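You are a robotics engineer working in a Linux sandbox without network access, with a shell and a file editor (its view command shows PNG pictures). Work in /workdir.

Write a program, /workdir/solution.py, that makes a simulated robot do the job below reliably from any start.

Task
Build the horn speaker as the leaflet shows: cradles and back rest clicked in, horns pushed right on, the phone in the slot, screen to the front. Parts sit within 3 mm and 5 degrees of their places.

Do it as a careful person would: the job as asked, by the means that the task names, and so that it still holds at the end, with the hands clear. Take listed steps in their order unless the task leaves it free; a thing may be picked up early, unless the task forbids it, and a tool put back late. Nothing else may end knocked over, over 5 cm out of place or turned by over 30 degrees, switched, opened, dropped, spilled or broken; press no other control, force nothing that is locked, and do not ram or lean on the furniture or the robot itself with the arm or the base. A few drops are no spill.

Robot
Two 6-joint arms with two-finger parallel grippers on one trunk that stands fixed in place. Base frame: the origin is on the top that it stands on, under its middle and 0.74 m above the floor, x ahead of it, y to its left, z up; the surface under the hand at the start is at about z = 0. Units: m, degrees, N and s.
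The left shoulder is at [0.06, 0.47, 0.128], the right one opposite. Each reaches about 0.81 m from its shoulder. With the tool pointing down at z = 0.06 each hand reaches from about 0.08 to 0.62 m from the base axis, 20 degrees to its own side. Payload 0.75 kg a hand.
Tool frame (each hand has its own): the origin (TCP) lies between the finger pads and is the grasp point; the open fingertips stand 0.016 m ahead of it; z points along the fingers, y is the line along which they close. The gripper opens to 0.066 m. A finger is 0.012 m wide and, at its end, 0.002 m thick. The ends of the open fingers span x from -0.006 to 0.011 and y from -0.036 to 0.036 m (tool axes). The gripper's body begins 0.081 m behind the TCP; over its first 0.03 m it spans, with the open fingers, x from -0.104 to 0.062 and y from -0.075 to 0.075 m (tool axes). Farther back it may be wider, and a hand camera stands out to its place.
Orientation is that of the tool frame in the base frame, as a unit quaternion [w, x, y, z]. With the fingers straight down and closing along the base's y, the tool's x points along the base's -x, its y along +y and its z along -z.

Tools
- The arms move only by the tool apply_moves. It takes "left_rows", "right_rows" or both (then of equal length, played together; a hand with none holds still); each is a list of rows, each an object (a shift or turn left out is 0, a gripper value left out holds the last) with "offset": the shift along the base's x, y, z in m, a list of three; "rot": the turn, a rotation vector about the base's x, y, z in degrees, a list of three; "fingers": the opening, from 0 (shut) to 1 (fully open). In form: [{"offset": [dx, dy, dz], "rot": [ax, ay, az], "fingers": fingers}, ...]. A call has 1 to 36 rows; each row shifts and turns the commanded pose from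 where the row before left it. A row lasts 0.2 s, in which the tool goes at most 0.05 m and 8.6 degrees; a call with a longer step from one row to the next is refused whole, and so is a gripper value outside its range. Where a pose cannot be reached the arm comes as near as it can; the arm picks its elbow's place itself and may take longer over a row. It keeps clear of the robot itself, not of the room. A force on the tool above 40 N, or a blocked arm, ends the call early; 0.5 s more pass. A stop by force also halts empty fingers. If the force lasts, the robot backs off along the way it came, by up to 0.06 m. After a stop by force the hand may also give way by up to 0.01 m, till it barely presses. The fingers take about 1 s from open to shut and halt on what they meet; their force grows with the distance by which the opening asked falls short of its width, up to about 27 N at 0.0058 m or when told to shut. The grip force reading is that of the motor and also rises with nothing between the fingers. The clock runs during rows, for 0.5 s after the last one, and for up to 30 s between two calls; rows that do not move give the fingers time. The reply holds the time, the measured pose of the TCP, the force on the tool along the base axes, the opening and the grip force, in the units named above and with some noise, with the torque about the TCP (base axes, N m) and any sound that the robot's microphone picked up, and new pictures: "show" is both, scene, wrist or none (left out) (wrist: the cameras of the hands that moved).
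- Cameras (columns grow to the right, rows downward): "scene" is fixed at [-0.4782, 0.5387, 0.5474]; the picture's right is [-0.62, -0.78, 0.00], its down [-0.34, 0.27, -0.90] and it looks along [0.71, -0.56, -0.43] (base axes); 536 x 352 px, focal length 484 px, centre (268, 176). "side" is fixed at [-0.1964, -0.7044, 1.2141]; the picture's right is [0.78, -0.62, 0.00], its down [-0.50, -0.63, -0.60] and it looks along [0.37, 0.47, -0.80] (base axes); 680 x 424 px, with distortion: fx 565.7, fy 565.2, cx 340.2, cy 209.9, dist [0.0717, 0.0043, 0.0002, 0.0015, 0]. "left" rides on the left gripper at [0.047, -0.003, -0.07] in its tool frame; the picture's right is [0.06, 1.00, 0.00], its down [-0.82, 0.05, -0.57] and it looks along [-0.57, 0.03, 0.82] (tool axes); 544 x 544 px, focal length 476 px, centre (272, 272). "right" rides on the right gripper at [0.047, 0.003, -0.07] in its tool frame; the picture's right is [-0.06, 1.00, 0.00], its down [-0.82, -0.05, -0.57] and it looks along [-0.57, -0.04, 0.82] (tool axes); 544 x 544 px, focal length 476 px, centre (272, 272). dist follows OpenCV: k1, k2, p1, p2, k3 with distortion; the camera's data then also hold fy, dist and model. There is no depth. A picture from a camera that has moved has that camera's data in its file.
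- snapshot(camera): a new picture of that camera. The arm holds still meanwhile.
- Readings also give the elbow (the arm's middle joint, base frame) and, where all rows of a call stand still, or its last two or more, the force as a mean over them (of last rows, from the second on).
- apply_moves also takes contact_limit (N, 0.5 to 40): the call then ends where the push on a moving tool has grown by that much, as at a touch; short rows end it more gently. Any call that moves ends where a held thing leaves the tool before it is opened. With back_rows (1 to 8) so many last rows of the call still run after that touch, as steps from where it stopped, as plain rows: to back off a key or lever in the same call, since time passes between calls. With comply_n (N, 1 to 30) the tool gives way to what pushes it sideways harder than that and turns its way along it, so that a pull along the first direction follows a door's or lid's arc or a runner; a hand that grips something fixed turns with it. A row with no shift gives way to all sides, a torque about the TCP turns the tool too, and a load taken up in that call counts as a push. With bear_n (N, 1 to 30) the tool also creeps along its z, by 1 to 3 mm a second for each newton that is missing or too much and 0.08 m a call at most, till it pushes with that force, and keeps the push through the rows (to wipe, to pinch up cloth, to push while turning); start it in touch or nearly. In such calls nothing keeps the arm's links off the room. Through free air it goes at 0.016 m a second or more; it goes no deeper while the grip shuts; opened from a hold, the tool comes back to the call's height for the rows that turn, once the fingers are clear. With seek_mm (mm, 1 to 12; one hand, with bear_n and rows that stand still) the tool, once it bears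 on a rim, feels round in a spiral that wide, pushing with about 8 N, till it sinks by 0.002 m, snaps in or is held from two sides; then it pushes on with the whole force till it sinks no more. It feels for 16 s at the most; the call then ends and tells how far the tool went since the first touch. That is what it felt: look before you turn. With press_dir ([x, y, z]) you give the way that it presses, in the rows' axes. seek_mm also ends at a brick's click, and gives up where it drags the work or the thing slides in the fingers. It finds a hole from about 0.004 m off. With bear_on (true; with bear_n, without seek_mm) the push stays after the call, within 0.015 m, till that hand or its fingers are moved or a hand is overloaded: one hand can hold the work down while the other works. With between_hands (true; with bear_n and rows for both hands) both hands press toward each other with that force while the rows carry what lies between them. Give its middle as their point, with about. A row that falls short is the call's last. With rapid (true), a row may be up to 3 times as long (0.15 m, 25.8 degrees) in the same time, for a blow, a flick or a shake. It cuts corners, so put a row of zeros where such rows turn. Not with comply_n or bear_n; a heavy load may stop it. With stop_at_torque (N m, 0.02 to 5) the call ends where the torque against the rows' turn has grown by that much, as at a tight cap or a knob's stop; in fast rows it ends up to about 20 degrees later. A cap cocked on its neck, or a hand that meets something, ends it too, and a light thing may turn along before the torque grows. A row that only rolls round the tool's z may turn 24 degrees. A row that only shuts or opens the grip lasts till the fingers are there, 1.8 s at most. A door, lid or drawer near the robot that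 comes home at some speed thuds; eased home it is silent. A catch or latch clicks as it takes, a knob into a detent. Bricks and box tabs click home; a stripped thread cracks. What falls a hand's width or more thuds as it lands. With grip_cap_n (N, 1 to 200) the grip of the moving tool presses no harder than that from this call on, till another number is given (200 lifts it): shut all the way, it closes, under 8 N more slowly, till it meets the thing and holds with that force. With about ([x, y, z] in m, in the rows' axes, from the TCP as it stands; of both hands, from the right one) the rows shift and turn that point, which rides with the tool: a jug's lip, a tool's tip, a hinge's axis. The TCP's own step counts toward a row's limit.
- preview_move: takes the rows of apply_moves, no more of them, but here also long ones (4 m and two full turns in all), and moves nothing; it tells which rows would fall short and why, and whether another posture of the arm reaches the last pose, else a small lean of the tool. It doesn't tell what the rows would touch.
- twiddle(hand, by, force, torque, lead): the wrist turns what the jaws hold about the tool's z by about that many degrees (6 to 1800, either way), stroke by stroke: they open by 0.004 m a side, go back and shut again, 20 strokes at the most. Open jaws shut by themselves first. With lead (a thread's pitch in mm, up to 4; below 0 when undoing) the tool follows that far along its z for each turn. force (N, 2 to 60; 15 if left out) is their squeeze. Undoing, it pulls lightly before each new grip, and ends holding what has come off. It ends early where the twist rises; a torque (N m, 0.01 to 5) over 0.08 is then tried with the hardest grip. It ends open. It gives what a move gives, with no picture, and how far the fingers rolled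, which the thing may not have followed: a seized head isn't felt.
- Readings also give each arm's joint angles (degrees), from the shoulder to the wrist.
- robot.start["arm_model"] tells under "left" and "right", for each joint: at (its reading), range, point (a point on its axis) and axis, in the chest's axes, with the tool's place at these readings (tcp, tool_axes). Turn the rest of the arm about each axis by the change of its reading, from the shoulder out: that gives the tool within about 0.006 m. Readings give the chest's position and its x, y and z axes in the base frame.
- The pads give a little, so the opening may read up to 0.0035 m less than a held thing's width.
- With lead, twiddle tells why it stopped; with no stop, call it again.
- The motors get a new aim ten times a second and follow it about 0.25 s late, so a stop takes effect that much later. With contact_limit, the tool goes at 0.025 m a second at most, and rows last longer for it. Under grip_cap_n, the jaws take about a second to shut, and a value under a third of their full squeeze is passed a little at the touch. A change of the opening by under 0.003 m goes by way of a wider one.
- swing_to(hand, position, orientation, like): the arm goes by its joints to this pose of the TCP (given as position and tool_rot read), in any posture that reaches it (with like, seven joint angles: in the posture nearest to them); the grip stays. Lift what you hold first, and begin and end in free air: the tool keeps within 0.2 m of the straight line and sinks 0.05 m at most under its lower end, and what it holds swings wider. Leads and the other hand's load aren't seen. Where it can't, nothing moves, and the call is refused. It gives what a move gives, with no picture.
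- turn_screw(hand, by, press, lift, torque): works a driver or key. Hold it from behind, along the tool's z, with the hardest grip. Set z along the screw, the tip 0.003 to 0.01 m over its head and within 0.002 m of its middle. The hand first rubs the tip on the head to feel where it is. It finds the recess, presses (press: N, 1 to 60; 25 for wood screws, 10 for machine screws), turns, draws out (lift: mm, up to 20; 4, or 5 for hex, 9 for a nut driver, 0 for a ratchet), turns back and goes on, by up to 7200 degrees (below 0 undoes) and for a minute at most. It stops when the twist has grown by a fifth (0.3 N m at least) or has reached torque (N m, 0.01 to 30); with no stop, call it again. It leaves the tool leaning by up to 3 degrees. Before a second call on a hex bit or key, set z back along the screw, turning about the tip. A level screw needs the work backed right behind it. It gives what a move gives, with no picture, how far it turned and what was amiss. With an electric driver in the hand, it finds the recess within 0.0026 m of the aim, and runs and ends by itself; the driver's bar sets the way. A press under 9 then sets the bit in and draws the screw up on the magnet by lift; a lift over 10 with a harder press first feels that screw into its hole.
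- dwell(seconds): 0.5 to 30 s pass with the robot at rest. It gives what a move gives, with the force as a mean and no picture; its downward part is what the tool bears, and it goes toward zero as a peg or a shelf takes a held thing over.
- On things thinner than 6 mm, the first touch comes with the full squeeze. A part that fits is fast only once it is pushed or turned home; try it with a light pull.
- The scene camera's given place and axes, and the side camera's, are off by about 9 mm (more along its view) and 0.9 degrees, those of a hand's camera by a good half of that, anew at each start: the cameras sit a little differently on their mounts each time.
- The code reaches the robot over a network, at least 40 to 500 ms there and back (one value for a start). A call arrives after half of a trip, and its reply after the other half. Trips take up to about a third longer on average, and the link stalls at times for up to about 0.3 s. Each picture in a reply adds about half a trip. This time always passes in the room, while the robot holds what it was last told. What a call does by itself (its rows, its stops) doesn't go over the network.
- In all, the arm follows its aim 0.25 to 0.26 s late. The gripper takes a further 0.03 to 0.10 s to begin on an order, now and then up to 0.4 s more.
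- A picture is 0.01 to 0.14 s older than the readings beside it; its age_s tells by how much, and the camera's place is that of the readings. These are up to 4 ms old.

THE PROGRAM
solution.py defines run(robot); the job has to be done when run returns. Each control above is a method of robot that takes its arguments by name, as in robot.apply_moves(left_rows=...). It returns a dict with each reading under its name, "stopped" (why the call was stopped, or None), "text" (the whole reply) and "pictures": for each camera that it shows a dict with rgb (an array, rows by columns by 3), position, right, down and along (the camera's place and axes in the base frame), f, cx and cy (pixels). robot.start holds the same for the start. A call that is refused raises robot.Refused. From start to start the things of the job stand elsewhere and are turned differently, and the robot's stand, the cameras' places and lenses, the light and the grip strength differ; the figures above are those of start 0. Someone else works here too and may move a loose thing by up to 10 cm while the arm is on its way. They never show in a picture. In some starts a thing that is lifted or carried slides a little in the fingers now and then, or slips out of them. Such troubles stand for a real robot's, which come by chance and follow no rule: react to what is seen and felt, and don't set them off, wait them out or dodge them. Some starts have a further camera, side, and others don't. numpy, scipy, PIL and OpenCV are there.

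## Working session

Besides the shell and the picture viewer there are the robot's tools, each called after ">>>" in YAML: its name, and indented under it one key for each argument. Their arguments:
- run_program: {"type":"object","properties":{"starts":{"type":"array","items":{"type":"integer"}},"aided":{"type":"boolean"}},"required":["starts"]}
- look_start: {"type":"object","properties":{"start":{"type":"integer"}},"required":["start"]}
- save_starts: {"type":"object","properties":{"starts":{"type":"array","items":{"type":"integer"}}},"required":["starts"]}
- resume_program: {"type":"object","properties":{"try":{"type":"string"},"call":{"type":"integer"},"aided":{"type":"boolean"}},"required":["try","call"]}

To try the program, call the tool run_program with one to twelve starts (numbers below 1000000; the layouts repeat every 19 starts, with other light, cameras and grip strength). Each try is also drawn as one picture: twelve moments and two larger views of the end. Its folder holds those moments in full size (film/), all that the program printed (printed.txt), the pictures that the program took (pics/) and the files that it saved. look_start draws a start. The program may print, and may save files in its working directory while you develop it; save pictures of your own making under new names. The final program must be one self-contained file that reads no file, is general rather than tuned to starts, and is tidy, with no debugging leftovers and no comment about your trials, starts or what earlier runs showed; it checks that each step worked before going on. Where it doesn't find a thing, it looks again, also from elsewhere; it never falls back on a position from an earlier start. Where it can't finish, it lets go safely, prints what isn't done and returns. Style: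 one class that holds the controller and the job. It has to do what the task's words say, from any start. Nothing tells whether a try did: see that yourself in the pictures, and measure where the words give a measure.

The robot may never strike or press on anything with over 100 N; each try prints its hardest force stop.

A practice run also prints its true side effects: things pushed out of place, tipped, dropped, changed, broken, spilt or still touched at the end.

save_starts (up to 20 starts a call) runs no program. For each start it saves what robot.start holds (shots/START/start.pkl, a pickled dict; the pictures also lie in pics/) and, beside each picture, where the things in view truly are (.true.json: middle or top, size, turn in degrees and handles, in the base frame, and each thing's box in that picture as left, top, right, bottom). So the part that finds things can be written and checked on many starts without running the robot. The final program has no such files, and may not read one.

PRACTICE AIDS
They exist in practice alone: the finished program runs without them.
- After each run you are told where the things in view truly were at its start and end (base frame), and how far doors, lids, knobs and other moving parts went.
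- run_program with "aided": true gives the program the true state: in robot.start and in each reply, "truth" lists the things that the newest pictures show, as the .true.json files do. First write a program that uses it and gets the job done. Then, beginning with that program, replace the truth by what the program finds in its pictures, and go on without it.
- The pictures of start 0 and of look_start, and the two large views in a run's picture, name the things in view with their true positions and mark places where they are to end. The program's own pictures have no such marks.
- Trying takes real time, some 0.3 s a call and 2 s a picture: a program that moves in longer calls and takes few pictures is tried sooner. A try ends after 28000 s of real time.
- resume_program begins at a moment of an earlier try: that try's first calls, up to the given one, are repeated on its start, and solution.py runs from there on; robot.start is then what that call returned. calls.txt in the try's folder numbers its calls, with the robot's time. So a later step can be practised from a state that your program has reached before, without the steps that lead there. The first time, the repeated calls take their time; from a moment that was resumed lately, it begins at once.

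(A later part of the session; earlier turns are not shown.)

```bash
cd /workdir; ls; wc -l src/*.py dev/*.py
```

```text
build.sh
dev
pics
runs
shots
solution.py
src
start0
tmp
tools_view.py
   323 src/a_geometry.py
   254 src/b_vision.py
    59 src/c_arm.py
   265 src/d_control.py
   273 src/e_seeing.py
   105 src/f_finding.py
   331 src/g_handling.py
   231 src/h_job.py
   141 dev/core0.py
    40 dev/explore_head.py
    56 dev/explore_kin.py
    53 dev/geo0.py
    20 dev/load.py
    14 dev/mont.py
    12 dev/plot.py
    38 dev/rec.py
    25 dev/t1.py
    26 dev/t2.py
    20 dev/t_survey.py
  2286 total
```

```bash
cd /workdir; cat src/a_geometry.py
```

```text
"""Builds the horn speaker: cradles, duct, horns, back rest and phone, in the leaflet's order.

Every part has a simple solid model. Fitting the models' edges to the hand cameras' pictures tells
where the cameras and the parts truly are, and from that each arm's errors are learnt on the way.
One hand holds a part while the other one watches it go in.

Lengths are in mm and angles in degrees. Poses are 4 x 4 matrices in the frame of the parts board:
its origin lies on the table under the middle of the speaker's base, x points to the back, z up.
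"""
import itertools
from types import SimpleNamespace

import cv2
import numpy as np
from scipy.spatial import ConvexHull
from scipy.spatial.transform import Rotation

RAD = np.pi / 180
HANDS = ("left", "right")
OTHER = {"left": "right", "right": "left"}
SIDE = {"left": 1, "right": -1}
DOWN = np.array([0.0, 0.0, -1.0])


# ---------------------------------------------------------------------------------------- poses

def shift(x=0.0, y=0.0, z=0.0):
    pose = np.eye(4)
    pose[:3, 3] = x, y, z
    return pose


def turn(x=0.0, y=0.0, z=0.0):
    """The pose turned by the rotation vector (x, y, z)."""
    pose = np.eye(4)
    pose[:3, :3] = cv2.Rodrigues(np.array([x, y, z], float) * RAD)[0]
    return pose


def inverse(pose):
    back = np.eye(4)
    back[:3, :3] = pose[:3, :3].T
    back[:3, 3] = -pose[:3, 3] @ pose[:3, :3]
    return back


def carry(pose, points):
    return np.asarray(points) @ pose[:3, :3].T + pose[:3, 3]


def gap(start, end):
    """Shift and rotation vector, along the outer axes, that lead from one pose to another."""
    spin = Rotation.from_matrix(end[:3, :3] @ start[:3, :3].T).as_rotvec(degrees=True)
    return np.concatenate([end[:3, 3] - start[:3, 3], spin])


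def nudged(pose, step):
    """The pose after a step as gap() gives it."""
    moved = turn(*step[3:]) @ pose
    moved[:3, 3] = pose[:3, 3] + step[:3]
    return moved


def sizes(step):
    return np.linalg.norm(step[:3]), np.linalg.norm(step[3:])


def spread(distance, angle):
    """Standard deviations of a pose."""
    return np.concatenate([np.broadcast_to(distance, 3), np.broadcast_to(angle, 3)]).astype(float)


def pointing(yaw, lean=0.0):
    """A tool that points down, leans the way its camera looks and has that camera look towards yaw."""
    return turn(z=yaw) @ turn(y=180 - lean)


# --------------------------------------------------------------------------------------- models

COLOURS = {  # logarithms of brightness, red over green and green over blue, facing up, against the board's
    "table": (-0.6, -0.14, -0.25), "board": (0, 0, 0), "wood": (0.43, 0, 0.1), "rim": (-0.2, 0.04, 0.01),
    "hole": (-0.9, 0.04, 0), "dark": (-0.17, -0.15, -0.19), "black": (-0.55, -0.14, -0.17),
    "orange": (0.14, 0.35, 0.34), "grey": (0.48, -0.14, -0.14), "teal": (0.12, -0.92, -0.17),
    "screen": (-0.1, -0.08, -0.17), "paper": (0.8, -0.14, -0.14), "robot": (-0.5, -0.13, -0.15),
}
STUFF = {name: index for index, name in enumerate(COLOURS)}
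TONES = np.array(list(COLOURS.values()), np.float32)
TO_TONE = np.array([(1 / 3, 1, 0), (1 / 3, -1, 1), (1 / 3, 0, -1)], np.float32)  # from logarithms of red, green, blue


def box(x0, x1, y0, y1, z0, z1):
    return np.array(list(itertools.product((x0, x1), (y0, y1), (z0, z1))), float)


def prism(outline, axis, low, high):
    return np.array([np.insert(np.array(point, float), axis, level)
                     for point in outline for level in (low, high)])


def rounded(a0, a1, b0, b1, radius):
    arc = np.linspace(0, np.pi / 2, 4)
    return [(a + sa * radius * (np.cos(t) - 1), b + sb * radius * (np.sin(t) - 1))
            for a, sa in ((a0, -1), (a1, 1)) for b, sb in ((b0, -1), (b1, 1)) for t in arc]


def disc(radius, x=0.0):
    return [(x + radius * np.cos(t), radius * np.sin(t)) for t in np.arange(8) * np.pi / 4]


def socket(x, y, outer, inner, top):
    """Four walls on the board round a rectangular hole."""
    walls = []
    for s in (-1, 1):
        walls.append(box(x + s * inner[0], x + s * outer[0], y - outer[1], y + outer[1], 9, top))
        walls.append(box(x - inner[0], x + inner[0], y + s * inner[1], y + s * outer[1], 9, top))
    return walls


def convex(stuff, corners):
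    """A convex piece: its planes and their stuff, its edges, and points all over its faces."""
    hull = ConvexHull(corners)
    _, first, plane_of = np.unique(hull.equations.round(3), axis=0, return_index=True, return_inverse=True)
    planes, plane_of = hull.equations[first], plane_of.ravel()
    stuffs = np.full(len(planes), STUFF[stuff])
    if stuff == "wood":  # plywood is darker on its cut edges
        stuffs[np.abs(planes[:, np.ptp(corners, axis=0).argmin()]) < 0.9] = STUFF["rim"]
    edges = [corners[np.delete(triangle, k)]
             for i, triangle in enumerate(hull.simplices) for k, j in enumerate(hull.neighbors[i])
             if j > i and hull.equations[i, :3] @ hull.equations[j, :3] < 0.9995]
    triangles = corners[hull.simplices]
    areas = np.linalg.norm(np.cross(*(triangles[:, 1:] - triangles[:, :1]).transpose(1, 0, 2)), axis=1) / 2
    random = np.random.default_rng(0)
    chosen = random.choice(len(areas), int(hull.area / 10) + 1, p=areas / areas.sum())
    dots = np.einsum("ni,nij->nj", random.dirichlet((1, 1, 1), len(chosen)), triangles[chosen])
    return SimpleNamespace(corners=corners, planes=planes, stuffs=stuffs, edges=edges,
                           skin=np.c_[dots, planes[plane_of[chosen], :3], stuffs[plane_of[chosen]]])


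def model(**pieces):
    """A solid made of convex pieces, given as lists of corner sets by the name of their stuff."""
    solids = [convex(stuff, corners) for stuff, corner_sets in pieces.items() for corners in corner_sets]
    points, ways = [], []
    for a, b in (edge for solid in solids for edge in solid.edges):
        length = np.linalg.norm(b - a)
        count = max(1, round(length / (2 if length < 160 else 6)))
        points.append(a + np.outer((np.arange(count) + 0.5) / count, b - a))
        ways.append(np.tile((b - a) / length, (count, 1)))
    points = np.vstack(points)
    corners = np.vstack([solid.corners for solid in solids])
    outline = np.vstack([corners, points])
    skin = np.vstack([solid.skin for solid in solids])
    for solid in solids:
        skin = skin[((skin[:, :3] + 0.01 * skin[:, 3:6]) @ solid.planes[:, :3].T + solid.planes[:, 3]).max(1) > 0]
    return SimpleNamespace(
        solids=solids, points=points, ways=np.vstack(ways), corners=corners,
        outline=outline[np.unique((outline // 4).astype(int), axis=0, return_index=True)[1]],
        skin=np.random.default_rng(0).permutation(skin)[:600].astype(np.float32),
        lows=np.array([solid.corners.min(0) for solid in solids]),
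        highs=np.array([solid.corners.max(0) for solid in solids]),
        middle=(corners.min(0) + corners.max(0)) / 2)


def finger(side):
    """A finger in the tool's frame, with the gripper shut."""
    blade = [(x, y, 16) for x in (0.3, 10.3) for y in (0, 1.5)]
    blade += [(-23.8, 6.6, -50), (-23.8, 21.5, -50), (19.4, 4.1, -30), (19.4, 21.5, -30), (19.4, 7, -50)]
    root = prism([(19, -30), (29, -40), (29, -52), (18, -81), (-15, -81), (-23.8, -50)], 1, 7, 22)
    return model(robot=[np.array(blade) * (1, side, 1), root * (1, side, 1)])


BOTH = (-1, 1)
MODELS = {
    "board": model(
        board=[box(-80, 150, -350, 350, 0, 9)],
        dark=[box(a * 58.5, a * 28, b * 75.4, b * 83.5, 9, 15) for a in BOTH for b in BOTH]
        + [box(a * 58.5, a * 50.4, b * 53, b * 75.4, 9, 15) for a in BOTH for b in BOTH]
        + [box(15, 31, b * 255, b * 295, 9, 28) for b in BOTH]
        + socket(103, -190, (35, 9), (20.8, 3.9), 18) + socket(103, -245, (35, 9), (20.8, 3.9), 18)
        + socket(123, -65, (13, 37), (4.8, 29.8), 31) + socket(127, 70, (10, 28), (4, 22.8), 43)),
    "base": model(
        wood=[prism(rounded(-50, 50, -75, 75, 6), 2, 9, 21)],
        hole=[box(31.75, 38.25, -15.25, 15.25, 20, 21.02)]
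        + [box(-20.25, 20.25, b * 39.75, b * 46.25, 20, 21.02) for b in BOTH]),
    "cradle": model(
        wood=[box(-22.5, 22.5, -3, 3, 8, 34)]
        + [prism([(a * 38, 8), (a * 38, 60), (a * 26.2, 60), (a * 22.5, 55.3), (a * 22.5, 8)], 1, -3, 3)
           for a in BOTH],
        rim=[box(-20, 20, -3, 3, 0, 8)]),
    "duct": model(
        grey=[np.vstack([box(-22, 22, -75, 75, -22, 22), box(-20.4, 20.4, -78, 78, -20.4, 20.4)])],
        dark=[box(-26, 26, b * 35.5, b * 39, -26, 26) for b in BOTH]
        + [box(-19.5, 19.5, b * 77, b * 78.02, -19.5, 19.5) for b in BOTH],
        black=[box(-5, 5, -30, 30, 21, 22.02)]),
    "horn": model(
        orange=[box(10.6, 44.5, -25, 25, -25, 25),
                np.vstack([box(10.6, 10.6, -25, 25, -25, 25), box(-44.5, -44.5, -44, 44, -44, 44)])],
        hole=[box(43.5, 44.52, -22.5, 22.5, -22.5, 22.5), box(-44.52, -44, -42, 42, -42, 42)]),
    "rest": model(
        wood=[prism(rounded(-22, 22, 100, 126, 5) + [(-22, 8), (22, 8)], 0, -3, 3)],
        rim=[box(-3, 3, -15, 15, 0, 8)],
        dark=[box(-29, -3, -14.8, 14.8, 101.7, 114)]),
    "phone": model(
        teal=[prism(rounded(-29, 29, 0, 124, 7), 0, -4, 4)],
        screen=[prism(rounded(-27, 27, 2, 122, 5), 0, -4.05, -3)]),
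    "leaflet": model(paper=[prism([(-96, 0), (-96, 2), (94, 265), (96, 264), (-94, 0)], 1, -210, 210)]),
    "hand": model(robot=[
        box(-24, 24, -78, 78, -116, -78), box(-36, 26, -30, 30, -230, -116), box(24, 62, -14, 14, -100, -72),
        prism([(-30, -160), (-30, -127), (-103, -93), (-118, -125), (-75, -165)], 1, -26, 26)]),
    "finger+": finger(1),
    "finger-": finger(-1),
    "link": model(robot=[box(-25, 310, -30, 30, -25, 25)]),
    "stand": model(robot=[
        prism(disc(48), 2, 0, 75), np.vstack([prism(disc(26), 2, 75, 76), prism(disc(26, -150), 2, 600, 601)])]
        + [prism(disc(radius), 2, 0, top) + (60, b * 470, 0) for b in BOTH for radius, top in ((105, 20), (65, 150))]),
}

KIND = {"board": "board", "base": "base", "leaflet": "leaflet", "stand": "stand", "duct": "duct",
        "left cradle": "cradle", "right cradle": "cradle", "left horn": "horn", "right horn": "horn",
        "back rest": "rest", "phone": "phone"}

HOLDERS = {  # where the board holds a part ready
    "left cradle": shift(103, -190, 10), "right cradle": shift(103, -245, 10),
    "left horn": shift(-9.6, 275, 53), "right horn": shift(-9.6, -275, 53),
    "back rest": shift(127.3, 70, 9) @ turn(y=-1.5), "phone": shift(123, -65, 9),
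}

PLACES = {  # where the parts belong on the base, in the leaflet's order
    "left cradle": shift(0, 43, 13), "right cradle": shift(0, -43, 13), "duct": shift(0, 0, 69),
    "left horn": shift(0, 90.75, 69) @ turn(z=-90), "right horn": shift(0, -90.75, 69) @ turn(z=90),
    "back rest": shift(35, 0, 13), "phone": shift(0, 0, 50),
}

ALIKE = {  # turns that leave a part as it is
    "cradle": [turn(), turn(z=180)], "duct": [turn(), turn(z=180)], "rest": [turn()], "phone": [turn()],
    "horn": [turn(x=angle) for angle in (0, 90, 180, -90)],
}

HALF_TURNS = [turn(), turn(x=180), turn(y=180), turn(z=180)]
FLIPS = {  # turns after which a part looks much as before
    "duct": [turn(y=angle) for angle in (0, 90, 180, -90)], "horn": [turn()],
    **{kind: [shift(z=z) @ half @ shift(z=-z) for half in HALF_TURNS[:count]]
       for kind, z, count in (("cradle", 34, 2), ("rest", 67, 4), ("phone", 62, 4))},
}

PLAY = {  # how far a part of the speaker may shift unseen
    "base": spread((0.3, 0.3, 0.02), (0.02, 0.02, 0.2)), "cradle": spread((0.3, 1.5, 0.3), (3, 0.3, 0.3)),
    "duct": spread((0.5, 2.5, 0.5), (1, 1, 0.5)), "horn": spread((0.7, 2.5, 1), (2, 1, 1)),
    "rest": spread((2, 0.3, 0.3), (0.3, 2, 0.3)), "phone": spread((1.5, 2, 0.5), (1.5, 1.5, 1)),
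}

RESTING = spread((2, 2, 0.4), (0.6, 0.6, 2))  # how far a part that lies or stands somewhere may be off

DEPTHS = {"cradle": 8, "rest": 8, "duct": 30, "horn": 31.75, "phone": 41}  # how far a part slides into its place
TABS = {"cradle": (0, 20), "rest": (1, 15)}  # the axis along which a tab runs, and half its length

FREE_SPOTS = [(x, b * y, z) for x, y, z in ((-20, 190, 9), (30, 170, 9), (-170, 230, 0)) for b in BOTH]

PINCH = shift(5.3, 0, 13)  # where the fingertips bear, in the tool's frame
HAND_OVER_COST = 3


def new_grasp(grip, width, cost=0.0, deeper=0.0):
    """A way to hold a part; grip is its pose in the tool's frame, and the hand aims that much deeper."""
    return SimpleNamespace(grip=grip, width=width, cost=cost, deeper=deeper)


def pinches(points, axis, width, cost, plate=None):
    """Grasps from all sides at these points of a part, closing along an axis.

    For a plate, given by its thin axis and half its thickness, there are shallow ones too, for when it lies flat.
    """
    grasps = []
    for point, angle, side in itertools.product(points, range(0, 360, 10), BOTH):
        across = side * np.eye(3)[axis]
        along = turn(*across * angle)[:3, :3] @ np.roll(across, 1)
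        pinch = shift(*point)
        pinch[:3, :3] = np.array([np.cross(across, along), across, along]).T
        grasps.append(new_grasp(PINCH @ inverse(pinch), width, cost))
        if plate and abs(along[plate[0]]) > 0.6:
            thin, half = plate
            pinch[thin, 3] -= np.sign(along[thin]) * (np.abs(pinch[thin, :3]) @ (5, 0, 3) - half + 2)
            grasps.append(new_grasp(PINCH @ inverse(pinch), width, cost + 1, deeper=1.5))
    return grasps


GRASPS = {
    "cradle": pinches([(0, 0, 17)], 1, 6, 0) + pinches([(a * 12, 0, 19) for a in BOTH], 1, 6, 1.5)
    + pinches([(a * 30.2, 0, 48) for a in BOTH], 0, 15.5, 3, plate=(1, 3))
    + pinches([(a * 10, 0, 17) for a in (-1, 0, 1)], 2, 34, 2, plate=(1, 3)),
    "duct": pinches([(0, 0, -2)], 0, 44, 0) + pinches([(0, b * 15, -2) for b in BOTH], 0, 44, 0.7)
    + [grasp for axis in (0, 2) for grasp in pinches([(0, b * 57, 0) for b in BOTH], axis, 44, 2.5)],
    "horn": pinches([(26, 0, 0)], 1, 50, 0) + pinches([(26, 0, 0)], 2, 50, 0),
    "rest": pinches([(0, 0, 60), (0, 0, 121)], 0, 6, 2.5)
    + [grasp for z in (40, 65, 80, 95, 112) for grasp in pinches([(0, 0, z)], 1, 44, abs(z - 65) / 30, plate=(0, 3))],
    "phone": pinches([(0, 0, 98)], 0, 8, 0) + pinches([(0, 0, 55)], 0, 8, 2)
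    + [grasp for z in (40, 62, 85, 105) for grasp in pinches([(0, 0, z)], 1, 58, 1 + abs(z - 62) / 30, plate=(0, 4))],
}


def hand_solids(tool, opening):
    """The models and poses of a hand."""
    return {"hand": (MODELS["hand"], tool), "finger+": (MODELS["finger+"], tool @ shift(y=opening / 2)),
            "finger-": (MODELS["finger-"], tool @ shift(y=-opening / 2))}


def separation(first, first_pose, second, second_pose, limit):
    """About how far apart two solids are, up to limit; below zero where they overlap."""
    least = limit
    into_first = inverse(first_pose) @ second_pose
    for solid, other, pose in ((first, second, into_first), (second, first, inverse(into_first))):
        corners = carry(pose, other.corners)
        near = np.flatnonzero(((solid.lows - limit < corners.max(0)) & (solid.highs + limit > corners.min(0))).all(1))
        if not len(near):
            return limit
        points = carry(pose, other.outline)
        for i in near:
            close = points[((points > solid.lows[i] - limit) & (points < solid.highs[i] + limit)).all(1)]
            if len(close):
                planes = solid.solids[i].planes
                least = min(least, (close @ planes[:, :3].T + planes[:, 3]).max(1).min())
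    return least
```

```bash
cd /workdir; cat src/b_vision.py src/c_arm.py
```

```text
# --------------------------------------------------------------------------------------- vision

def project(view, points):
    """Pixels of points given in the camera's frame."""
    return points[..., :2] / np.maximum(points[..., 2:], 1e-3) * view.focal + view.centre


def sample(image, pixels):
    flat = pixels.reshape(-1, 2).astype(np.float32)
    padded = np.vstack([flat, np.zeros((-len(flat) % 1000 + 1000, 2), np.float32)]).reshape(-1, 1000, 2)
    values = cv2.remap(image, padded, None, cv2.INTER_LINEAR, borderMode=cv2.BORDER_REPLICATE)
    return values.reshape(-1, image.shape[2])[:len(flat)].reshape(*pixels.shape[:-1], image.shape[2])


def cast(view, pixels, scene):
    """Depth, stuff and normal of what the scene, a dict of (model, pose), shows at these pixels."""
    rays = np.c_[(pixels - view.centre) / view.focal, np.ones(len(pixels))]
    depth = np.full(len(pixels), 1e4)
    stuff = np.full(len(pixels), STUFF["table"])
    normal = np.tile((0.0, 0.0, 1.0), (len(pixels), 1))
    for shape, pose in scene.values():
        to_camera = inverse(view.pose) @ pose
        eye, ways = inverse(to_camera)[:3, 3], rays @ to_camera[:3, :3]
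        for solid in shape.solids:
            corners = carry(to_camera, solid.corners)
            if corners[:, 2].max() < 5:
                continue
            spots = project(view, corners)
            index = np.flatnonzero(((pixels >= spots.min(0)) & (pixels <= spots.max(0))).all(1)
                                   | (corners[:, 2].min() < 5))
            if not len(index):
                continue
            slope = ways[index] @ solid.planes[:, :3].T + 1e-12
            reach = -(solid.planes[:, :3] @ eye + solid.planes[:, 3]) / slope
            entries = np.where(slope < 0, reach, -np.inf)
            entry = entries.max(1)
            hit = (entry > 0) & (entry < depth[index]) & (entry <= np.where(slope > 0, reach, np.inf).min(1))
            index = index[hit]
            plane = entries[hit].argmax(1)
            depth[index], stuff[index] = entry[hit], solid.stuffs[plane]
            normal[index] = solid.planes[plane, :3] @ pose[:3, :3].T
    return depth, stuff, normal


def expected_tone(stuff, upward):
    """The colour of a face, which is the darker the less its normal points up."""
    return TONES[stuff] + np.log(0.5 + 0.5 * np.clip(upward, -0.3, 1))[..., None] * np.float32((1, 0, 0))


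def visible_edges(view, scene, names):
    """Points on the edges of the named things that the view shows, and the step of colour at each."""
    found = []
    for owner, name in enumerate(names):
        shape, pose = scene[name]
        to_camera = inverse(view.pose) @ pose
        local = carry(to_camera, shape.points)
        pixels = project(view, local)
        along = project(view, local + shape.ways @ to_camera[:3, :3].T) - pixels
        length = np.linalg.norm(along, axis=1)
        keep = (local[:, 2] > 20) & ((pixels > 4) & (pixels < view.size - 5)).all(1)
        keep &= length * local[:, 2] > 0.25 * view.focal
        found.append((np.full(keep.sum(), owner), carry(pose, shape.points[keep]), pixels[keep],
                      along[keep, ::-1] * (-1, 1) / length[keep, None], local[keep, 2]))
    owner, points, pixels, across, depth = (np.concatenate(column) for column in zip(*found))
    seen = np.flatnonzero(cast(view, pixels, scene)[0] > depth - 0.5)
    sides = np.vstack([pixels[seen] + 1.5 * across[seen], pixels[seen] - 1.5 * across[seen]])
    side_depth, stuff, normal = (x.reshape(2, len(seen), *x.shape[1:]) for x in cast(view, sides, scene))
    tint = expected_tone(stuff, normal[..., 2]) @ np.linalg.inv(TO_TONE)
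    keep = (stuff[0] != stuff[1]) | ((normal[0] * normal[1]).sum(1) < 0.85)
    keep &= (side_depth > depth[seen] - np.where(stuff == STUFF["robot"], 0, 12)).all(0)
    seen = seen[keep]
    return SimpleNamespace(owner=owner[seen], points=points[seen], pixels=pixels[seen],
                           across=across[seen], step=(tint[0] - tint[1])[keep])


def response(change, step):
    """How well a change of colour matches the expected step; any change counts where that is faint."""
    strength = np.linalg.norm(step, axis=-1)
    signed = (change * step).sum(-1) / (strength + 1e-6)
    return np.where(strength > 0.5, signed, 0.7 * np.linalg.norm(change, axis=-1))


def match_edges(view, edges, radius):
    """For each edge point the distance across to the picture's likeliest edge, and a weight."""
    offsets = np.arange(-radius - 2, radius + 2.01, 0.5)
    line = edges.pixels[:, None] + offsets[:, None] * edges.across[:, None]
    along = 1.5 * edges.across[:, None, ::-1] * (-1, 1)
    colour = sum(sample(view.image, line + k * along) for k in (-1, 0, 1)) / 3
    slope = response(colour[:, 4:] - colour[:, :-4], edges.step[:, None])
    contrast = (slope / ((colour[:, 4:] + colour[:, :-4]).mean(-1) / 2 + 15)).clip(0)[:, 1:-1]
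    peak = (slope[:, 1:-1] >= slope[:, :-2]) & (slope[:, 1:-1] > slope[:, 2:])
    weight = peak * contrast / (contrast + 0.2)
    offsets = offsets[3:-3]
    best = (weight * np.exp(-0.7 * (offsets / radius) ** 2)).argmax(1)
    rows = np.arange(len(best))
    before, top, after = (slope[rows, best + k] for k in range(3))
    weight = weight[rows, best] * (weight[rows, best] > 0.2)
    offset = offsets[best] + 0.25 * (before - after) / np.minimum(before - 2 * top + after, -1e-6)
    return offset * (weight > 0), weight


def edge_rates(view, edges, pivot):
    """How fast the edge points move across their edges in the picture when nudged about a pivot."""
    local = carry(inverse(view.pose), edges.points)
    depth = local[:, 2:]
    rate = np.c_[edges.across, -(edges.across * local[:, :2]).sum(1, keepdims=True) / depth] * view.focal / depth
    rate = rate @ view.pose[:3, :3].T
    return np.c_[rate, np.cross(edges.points - pivot, rate) * RAD]


def robust_step(rates, offsets, weights, radius, prior, pull):
    """The step that best explains the offsets, outliers aside, and its information matrix."""
    step = np.zeros(len(prior))
    for _ in range(5):
        weighted = rates.T * (weights / (1 + ((offsets - rates @ step) / (0.25 * radius)) ** 2))
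        information = weighted @ rates
        step = np.linalg.solve(information + np.diag(prior), weighted @ offsets + prior * pull)
    return step, information


def template_scores(view, edges, poses, blur=2.0):
    """How well the edges lie on the picture's for each of these poses of theirs in the camera's frame."""
    smooth = cv2.GaussianBlur(np.log(view.image + 8), (0, 0), blur)
    slopes = np.dstack([cv2.Sobel(smooth, -1, 1, 0), cv2.Sobel(smooth, -1, 0, 1)]) * blur / 3
    pick = np.random.default_rng(0).permutation(len(edges.points))[:250]
    points, across, step = (x[pick].astype(np.float32) for x in (edges.points, edges.across, edges.step))
    scores = []
    for batch in np.array_split(poses.astype(np.float32), len(poses) // 1000 + 1):
        pixels = np.rint(project(view, points @ batch[:, :3, :3].transpose(0, 2, 1) + batch[:, None, :3, 3]))
        inside = ((pixels >= 0) & (pixels < view.size)).all(-1)
        pixels = np.clip(pixels, 0, view.size - 1).astype(int)
        slope = slopes[pixels[..., 1], pixels[..., 0]]
        fit = response(slope[..., :3] * across[:, :1] + slope[..., 3:] * across[:, 1:], step).clip(0)
        scores.append((inside * fit / (fit + 0.3)).sum(1) / max(len(points), 1))
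    return np.concatenate(scores)


def misfit(tone, expected, dimmer=0.25):
    """How badly colours agree with the expected ones; they may lie in shadow by about dimmer."""
    off = tone - expected
    tolerance = 0.045 + 0.15 * np.abs(expected[..., 1:])
    square = (off[..., 0] / np.where(off[..., 0] < 0, dimmer, 0.22)) ** 2 + ((off[..., 1:] / tolerance) ** 2).sum(-1)
    return 1.5 * np.log1p(square / 3)


def colour_map(view, scene, cell=4):
    """For a grid of pixels: their colour, how badly the known scene explains it, and that scene's depth."""
    columns, rows = view.size // cell
    pixels = (np.dstack(np.meshgrid(np.arange(columns), np.arange(rows))).reshape(-1, 2) + 0.5) * cell - 0.5
    depth, stuff, normal = cast(view, pixels, scene)
    tone = np.log(cv2.resize(view.image, (columns, rows), interpolation=cv2.INTER_AREA) + 8).reshape(-1, 3) @ TO_TONE
    board = stuff == STUFF["board"]
    tone -= np.median(tone[board], 0) if board.sum() > 100 else np.median(tone, 0) - TONES[STUFF["table"]]
    rays = np.c_[(pixels - view.centre) / view.focal, np.ones(len(pixels))] @ view.pose[:3, :3].T
    ground = view.pose[:2, 3] + rays[:, :2] * view.pose[2, 3] / np.maximum(-rays[:, 2:], 1e-3)
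    beyond = (stuff == STUFF["table"]) & ~((ground > (-240, -520)) & (ground < (390, 520))).all(1)
    cost = misfit(tone, expected_tone(stuff, normal[:, 2]), 0.45)
    cost = np.minimum(cost, misfit(tone, expected_tone(STUFF["robot"], np.zeros(1)), 0.45) + 0.7)
    cost = np.where(beyond | (stuff == STUFF["paper"]) | (stuff == STUFF["screen"]), np.minimum(cost, 0.8), cost)
    cost = cv2.erode(cost.reshape(rows, columns), np.ones((2, 2)))
    depth = cv2.erode(depth.reshape(rows, columns), np.ones((3, 3)))
    layers = np.dstack([tone.reshape(rows, columns, 3), cost, depth]).astype(np.float32)
    return SimpleNamespace(view=view, cell=cell, layers=np.pad(layers, ((1, 1), (1, 1), (0, 0))))


def colours_at(colours, points):
    """What a colour map holds where points, given in the camera's frame, appear; and if it can show them."""
    limits = np.array(colours.layers.shape[1::-1]) - 1
    cells = np.clip((project(colours.view, points) + 0.5) / colours.cell + 1, 0, limits).astype(int)
    found = colours.layers[cells[:, 1], cells[:, 0]]
    return found, (points[:, 2] > 20) & (points[:, 2] < found[:, 4] + 3)


def colour_scores(maps, shape, poses, count):
    """How much better the pictures' colours are explained with the solid at each of these poses."""
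    skin, scores = shape.skin[:count], np.zeros(len(poses))
    for first in range(0, len(poses), 500):
        batch = poses[first:first + 500].astype(np.float32)
        expected = expected_tone(skin[:, 6].astype(int), batch[:, 2, :3] @ skin[:, 3:6].T)
        for colours in maps:
            seen = inverse(colours.view.pose).astype(np.float32) @ batch
            turned = seen[:, :3, :3].transpose(0, 2, 1)
            points = skin[:, :3] @ turned + seen[:, None, :3, 3]
            facing = -(points * (skin[:, 3:6] @ turned)).sum(-1) / np.maximum(points[..., 2], 20)
            pose, dot = np.nonzero(facing > 0)
            found, shown = colours_at(colours, points[pose, dot])
            gain = (found[:, 3] - misfit(found[:, :3], expected[pose, dot])) * facing[pose, dot]
            scores[first:first + 500] += np.bincount(pose, gain * shown, len(batch)) / len(skin)
    return scores


def stances(shape):
    """The turns in which a solid can rest on a level surface."""
    hull = ConvexHull(shape.corners)
    triangles = shape.corners[hull.simplices]
    areas = np.linalg.norm(np.cross(*(triangles[:, 1:] - triangles[:, :1]).transpose(1, 0, 2)), axis=1) / 2
    normals = []
    for normal in hull.equations[np.argsort(-areas)[:(areas > 80).sum()], :3]:
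        if all(normal @ other < 0.98 for other in normals):
            normals.append(normal)
    return np.array([Rotation.align_vectors([(0, 0, -1)], [normal])[0].as_matrix() for normal in normals])


def proposals(maps, shape, random, count=6000):
    """Poses of a solid that cover places where the pictures show its colour unexplained."""
    points = random.uniform((-200, -500, 2), (370, 500, 70), (150000, 3))
    main = np.bincount(shape.skin[:, 6].astype(int)).argmax()
    evidence = np.zeros(len(points))
    for colours in maps:
        found, shown = colours_at(colours, carry(inverse(colours.view.pose), points))
        evidence += shown * (found[:, 3] - np.minimum(*(misfit(found[:, :3], expected_tone(main, np.float32(up)))
                                                        for up in (0, 1))))
    weights = np.clip(evidence, 0.01, None) ** 3
    points = points[random.choice(len(points), count, p=weights / weights.sum())]
    poses = poses_from(random.uniform(-1, 1, (count, 6)) * (0, 0, 0, 0, 0, 180))
    poses[:, :3, :3] = poses[:, :3, :3] @ random.choice(stances(shape), count)
    poses[:, :3, 3] = points - np.einsum("nij,nj->ni", poses[:, :3, :3], random.choice(shape.skin[:, :3], count))
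    lowest = (poses[:, 2, :3] @ shape.corners.T).min(1) + poses[:, 2, 3]
    poses[:, 2, 3] += np.where((lowest < 0) | (random.random(count) < 0.6), random.choice((0, 9), count) - lowest, 0)
    return poses


def evolve(maps, shape, poses, random, scatter, rounds, keep):
    """Improves the best of these poses by trial, unlike ones each on its own; gives them, the best first."""
    middle = shift(*shape.middle)
    probes = np.c_[shape.skin[:8, :3], np.ones(8)].T
    for count in np.linspace(80, 400, rounds + 1).astype(int):
        lowest = (poses[:, 2, :3] @ shape.corners.T).min(1) + poses[:, 2, 3]
        scores = colour_scores(maps, shape, poses, count) - 0.05 * np.clip(-lowest - 3, 0, None)
        spots, best = poses @ probes, []
        while len(best) < keep and np.isfinite(scores.max()):
            best.append(scores.argmax())
            scores[np.linalg.norm(spots - spots[best[-1]], axis=1).mean(1) < 20] = -np.inf
        leaders = poses[best]
        steps = poses_from(random.normal(0, scatter, (1200, 6)) * random.uniform(0.2, 1, (1200, 1)))
        tries = leaders[np.arange(1200) % len(best)] @ middle
        tries[:, :3, :3] = steps[:, :3, :3] @ tries[:, :3, :3]
        tries[:, :3, 3] += steps[:, :3, 3]
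        poses = np.vstack([leaders, tries @ inverse(middle)])
        scatter, keep = 0.8 * scatter, max(4, int(0.7 * keep))
    return leaders


def pose_grid(x=(0,), y=(0,), z=(0,), about_x=(0,), about_y=(0,), about_z=(0,)):
    return poses_from(np.array(list(itertools.product(x, y, z, about_x, about_y, about_z)), float))


def poses_from(steps):
    poses = np.tile(np.eye(4), (len(steps), 1, 1))
    poses[:, :3, 3] = steps[:, :3]
    poses[:, :3, :3] = Rotation.from_rotvec(steps[:, 3:], degrees=True).as_matrix()
    return poses


# ----------------------------------------------------------------------------------------- arms

# Joints: waist, upper arm from upright, bend of the elbow, forearm roll, wrist pitch, wrist roll.
JOINT_LOW = np.array([-170, -88, 14, -130, 12, -170.0])
JOINT_HIGH = np.array([170, 79, 160, 130, 122, 170.0])
DEAD_BAND = np.array([0.27, 0.6, 0.5, 0.1, 0.15, 0.3])  # how far a joint trails its aim
STIFFNESS = np.array([100, 200, 180, 50, 70, 15]) * 1000 * RAD  # N mm a degree
FULL_OPENING = 66.0

# What an arm may be off by: joint zeros, sag of the joints, place of the hand, place of the shoulder.
ERROR_SPREAD = np.concatenate([np.full(6, 2.0), (0, 0.2, 0.4, 1, 1.5, 0.2), spread(2, 0.6), spread(8, 1.0)]) + 1e-3
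ERROR_DRIFT = np.concatenate([np.zeros(18), spread((0.2, 0.2, 0), (0, 0, 0.02))])  # the board may slide


def arm_chain(arm, joints):
    """The tool's pose as the motors would tell it, the upper arm's and forearm's, and the joints' axes."""
    waist = shift(*arm.shoulder) @ turn(z=joints[0])
    upper = waist @ turn(y=joints[1] - 90)
    fore = upper @ shift(arm.lengths[0]) @ turn(y=joints[2])
    rolled = fore @ shift(arm.lengths[1]) @ turn(x=joints[3])
    tool = rolled @ turn(y=joints[4] + 90) @ turn(z=joints[5]) @ shift(z=arm.lengths[2])
    return SimpleNamespace(
        tool=tool, upper=upper, fore=fore,
        pivots=np.array([frame[:3, 3] for frame in (waist, waist, fore, rolled, rolled, rolled)]),
        axes=np.array([waist[:3, 2], waist[:3, 1], waist[:3, 1], fore[:3, 0], rolled[:3, 1], tool[:3, 2]]))


def arm_joints(arm, tool):
    """The joint angles, elbow up, that bring the tool to a pose in the robot's frame, or nearest to it."""
    upper, fore, hand = arm.lengths
    wrist = tool[:3, 3] - hand * tool[:3, 2] - arm.shoulder
    reach = np.linalg.norm(wrist)
    bend = np.arccos(np.clip((reach ** 2 - upper ** 2 - fore ** 2) / (2 * upper * fore), -1, 1))
    lift = np.arccos(wrist[2] / reach) - np.arctan2(fore * np.sin(bend), upper + fore * np.cos(bend))
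    waist = np.arctan2(wrist[1], wrist[0])
    rest = (turn(z=waist / RAD) @ turn(y=(lift + bend) / RAD - 90))[:3, :3].T @ tool[:3, :3]
    wrist_angles = (np.arctan2(rest[1, 2], -rest[2, 2]), np.arccos(np.clip(rest[0, 2], -1, 1)),
                    np.arctan2(rest[0, 1], -rest[0, 0]))
    return np.array([waist, lift, bend, *wrist_angles]) / RAD


def jacobian(chain, point):
    """Shift and turn of a point of the hand for a degree of each joint."""
    return np.vstack([np.cross(chain.axes, point - chain.pivots).T * RAD, chain.axes.T])


def error_rates(chain, point):
    """Shift and turn of a point of the hand for a unit of each of the arm's errors."""
    joints = jacobian(chain, point)
    weights = ((carry(chain.upper, (150, 0, 0)), 8, 2), (carry(chain.fore, (150, 0, 0)), 8, 3),
               (carry(chain.tool, (0, 0, -120)), 9, 6))
    load = sum(-newtons * jacobian(chain, place)[2] / RAD / 1000 * (np.arange(6) < bearers)
               for place, newtons, bearers in weights)
    rigid = []
    for axes, pivot in ((chain.tool[:3, :3], chain.tool[:3, 3]), (np.eye(3), chain.pivots[0])):
        rigid.append(np.block([[axes, np.cross(axes.T, point - pivot).T * RAD], [np.zeros((3, 3)), axes]]))
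    return np.hstack([joints, joints * load, *rigid])
```

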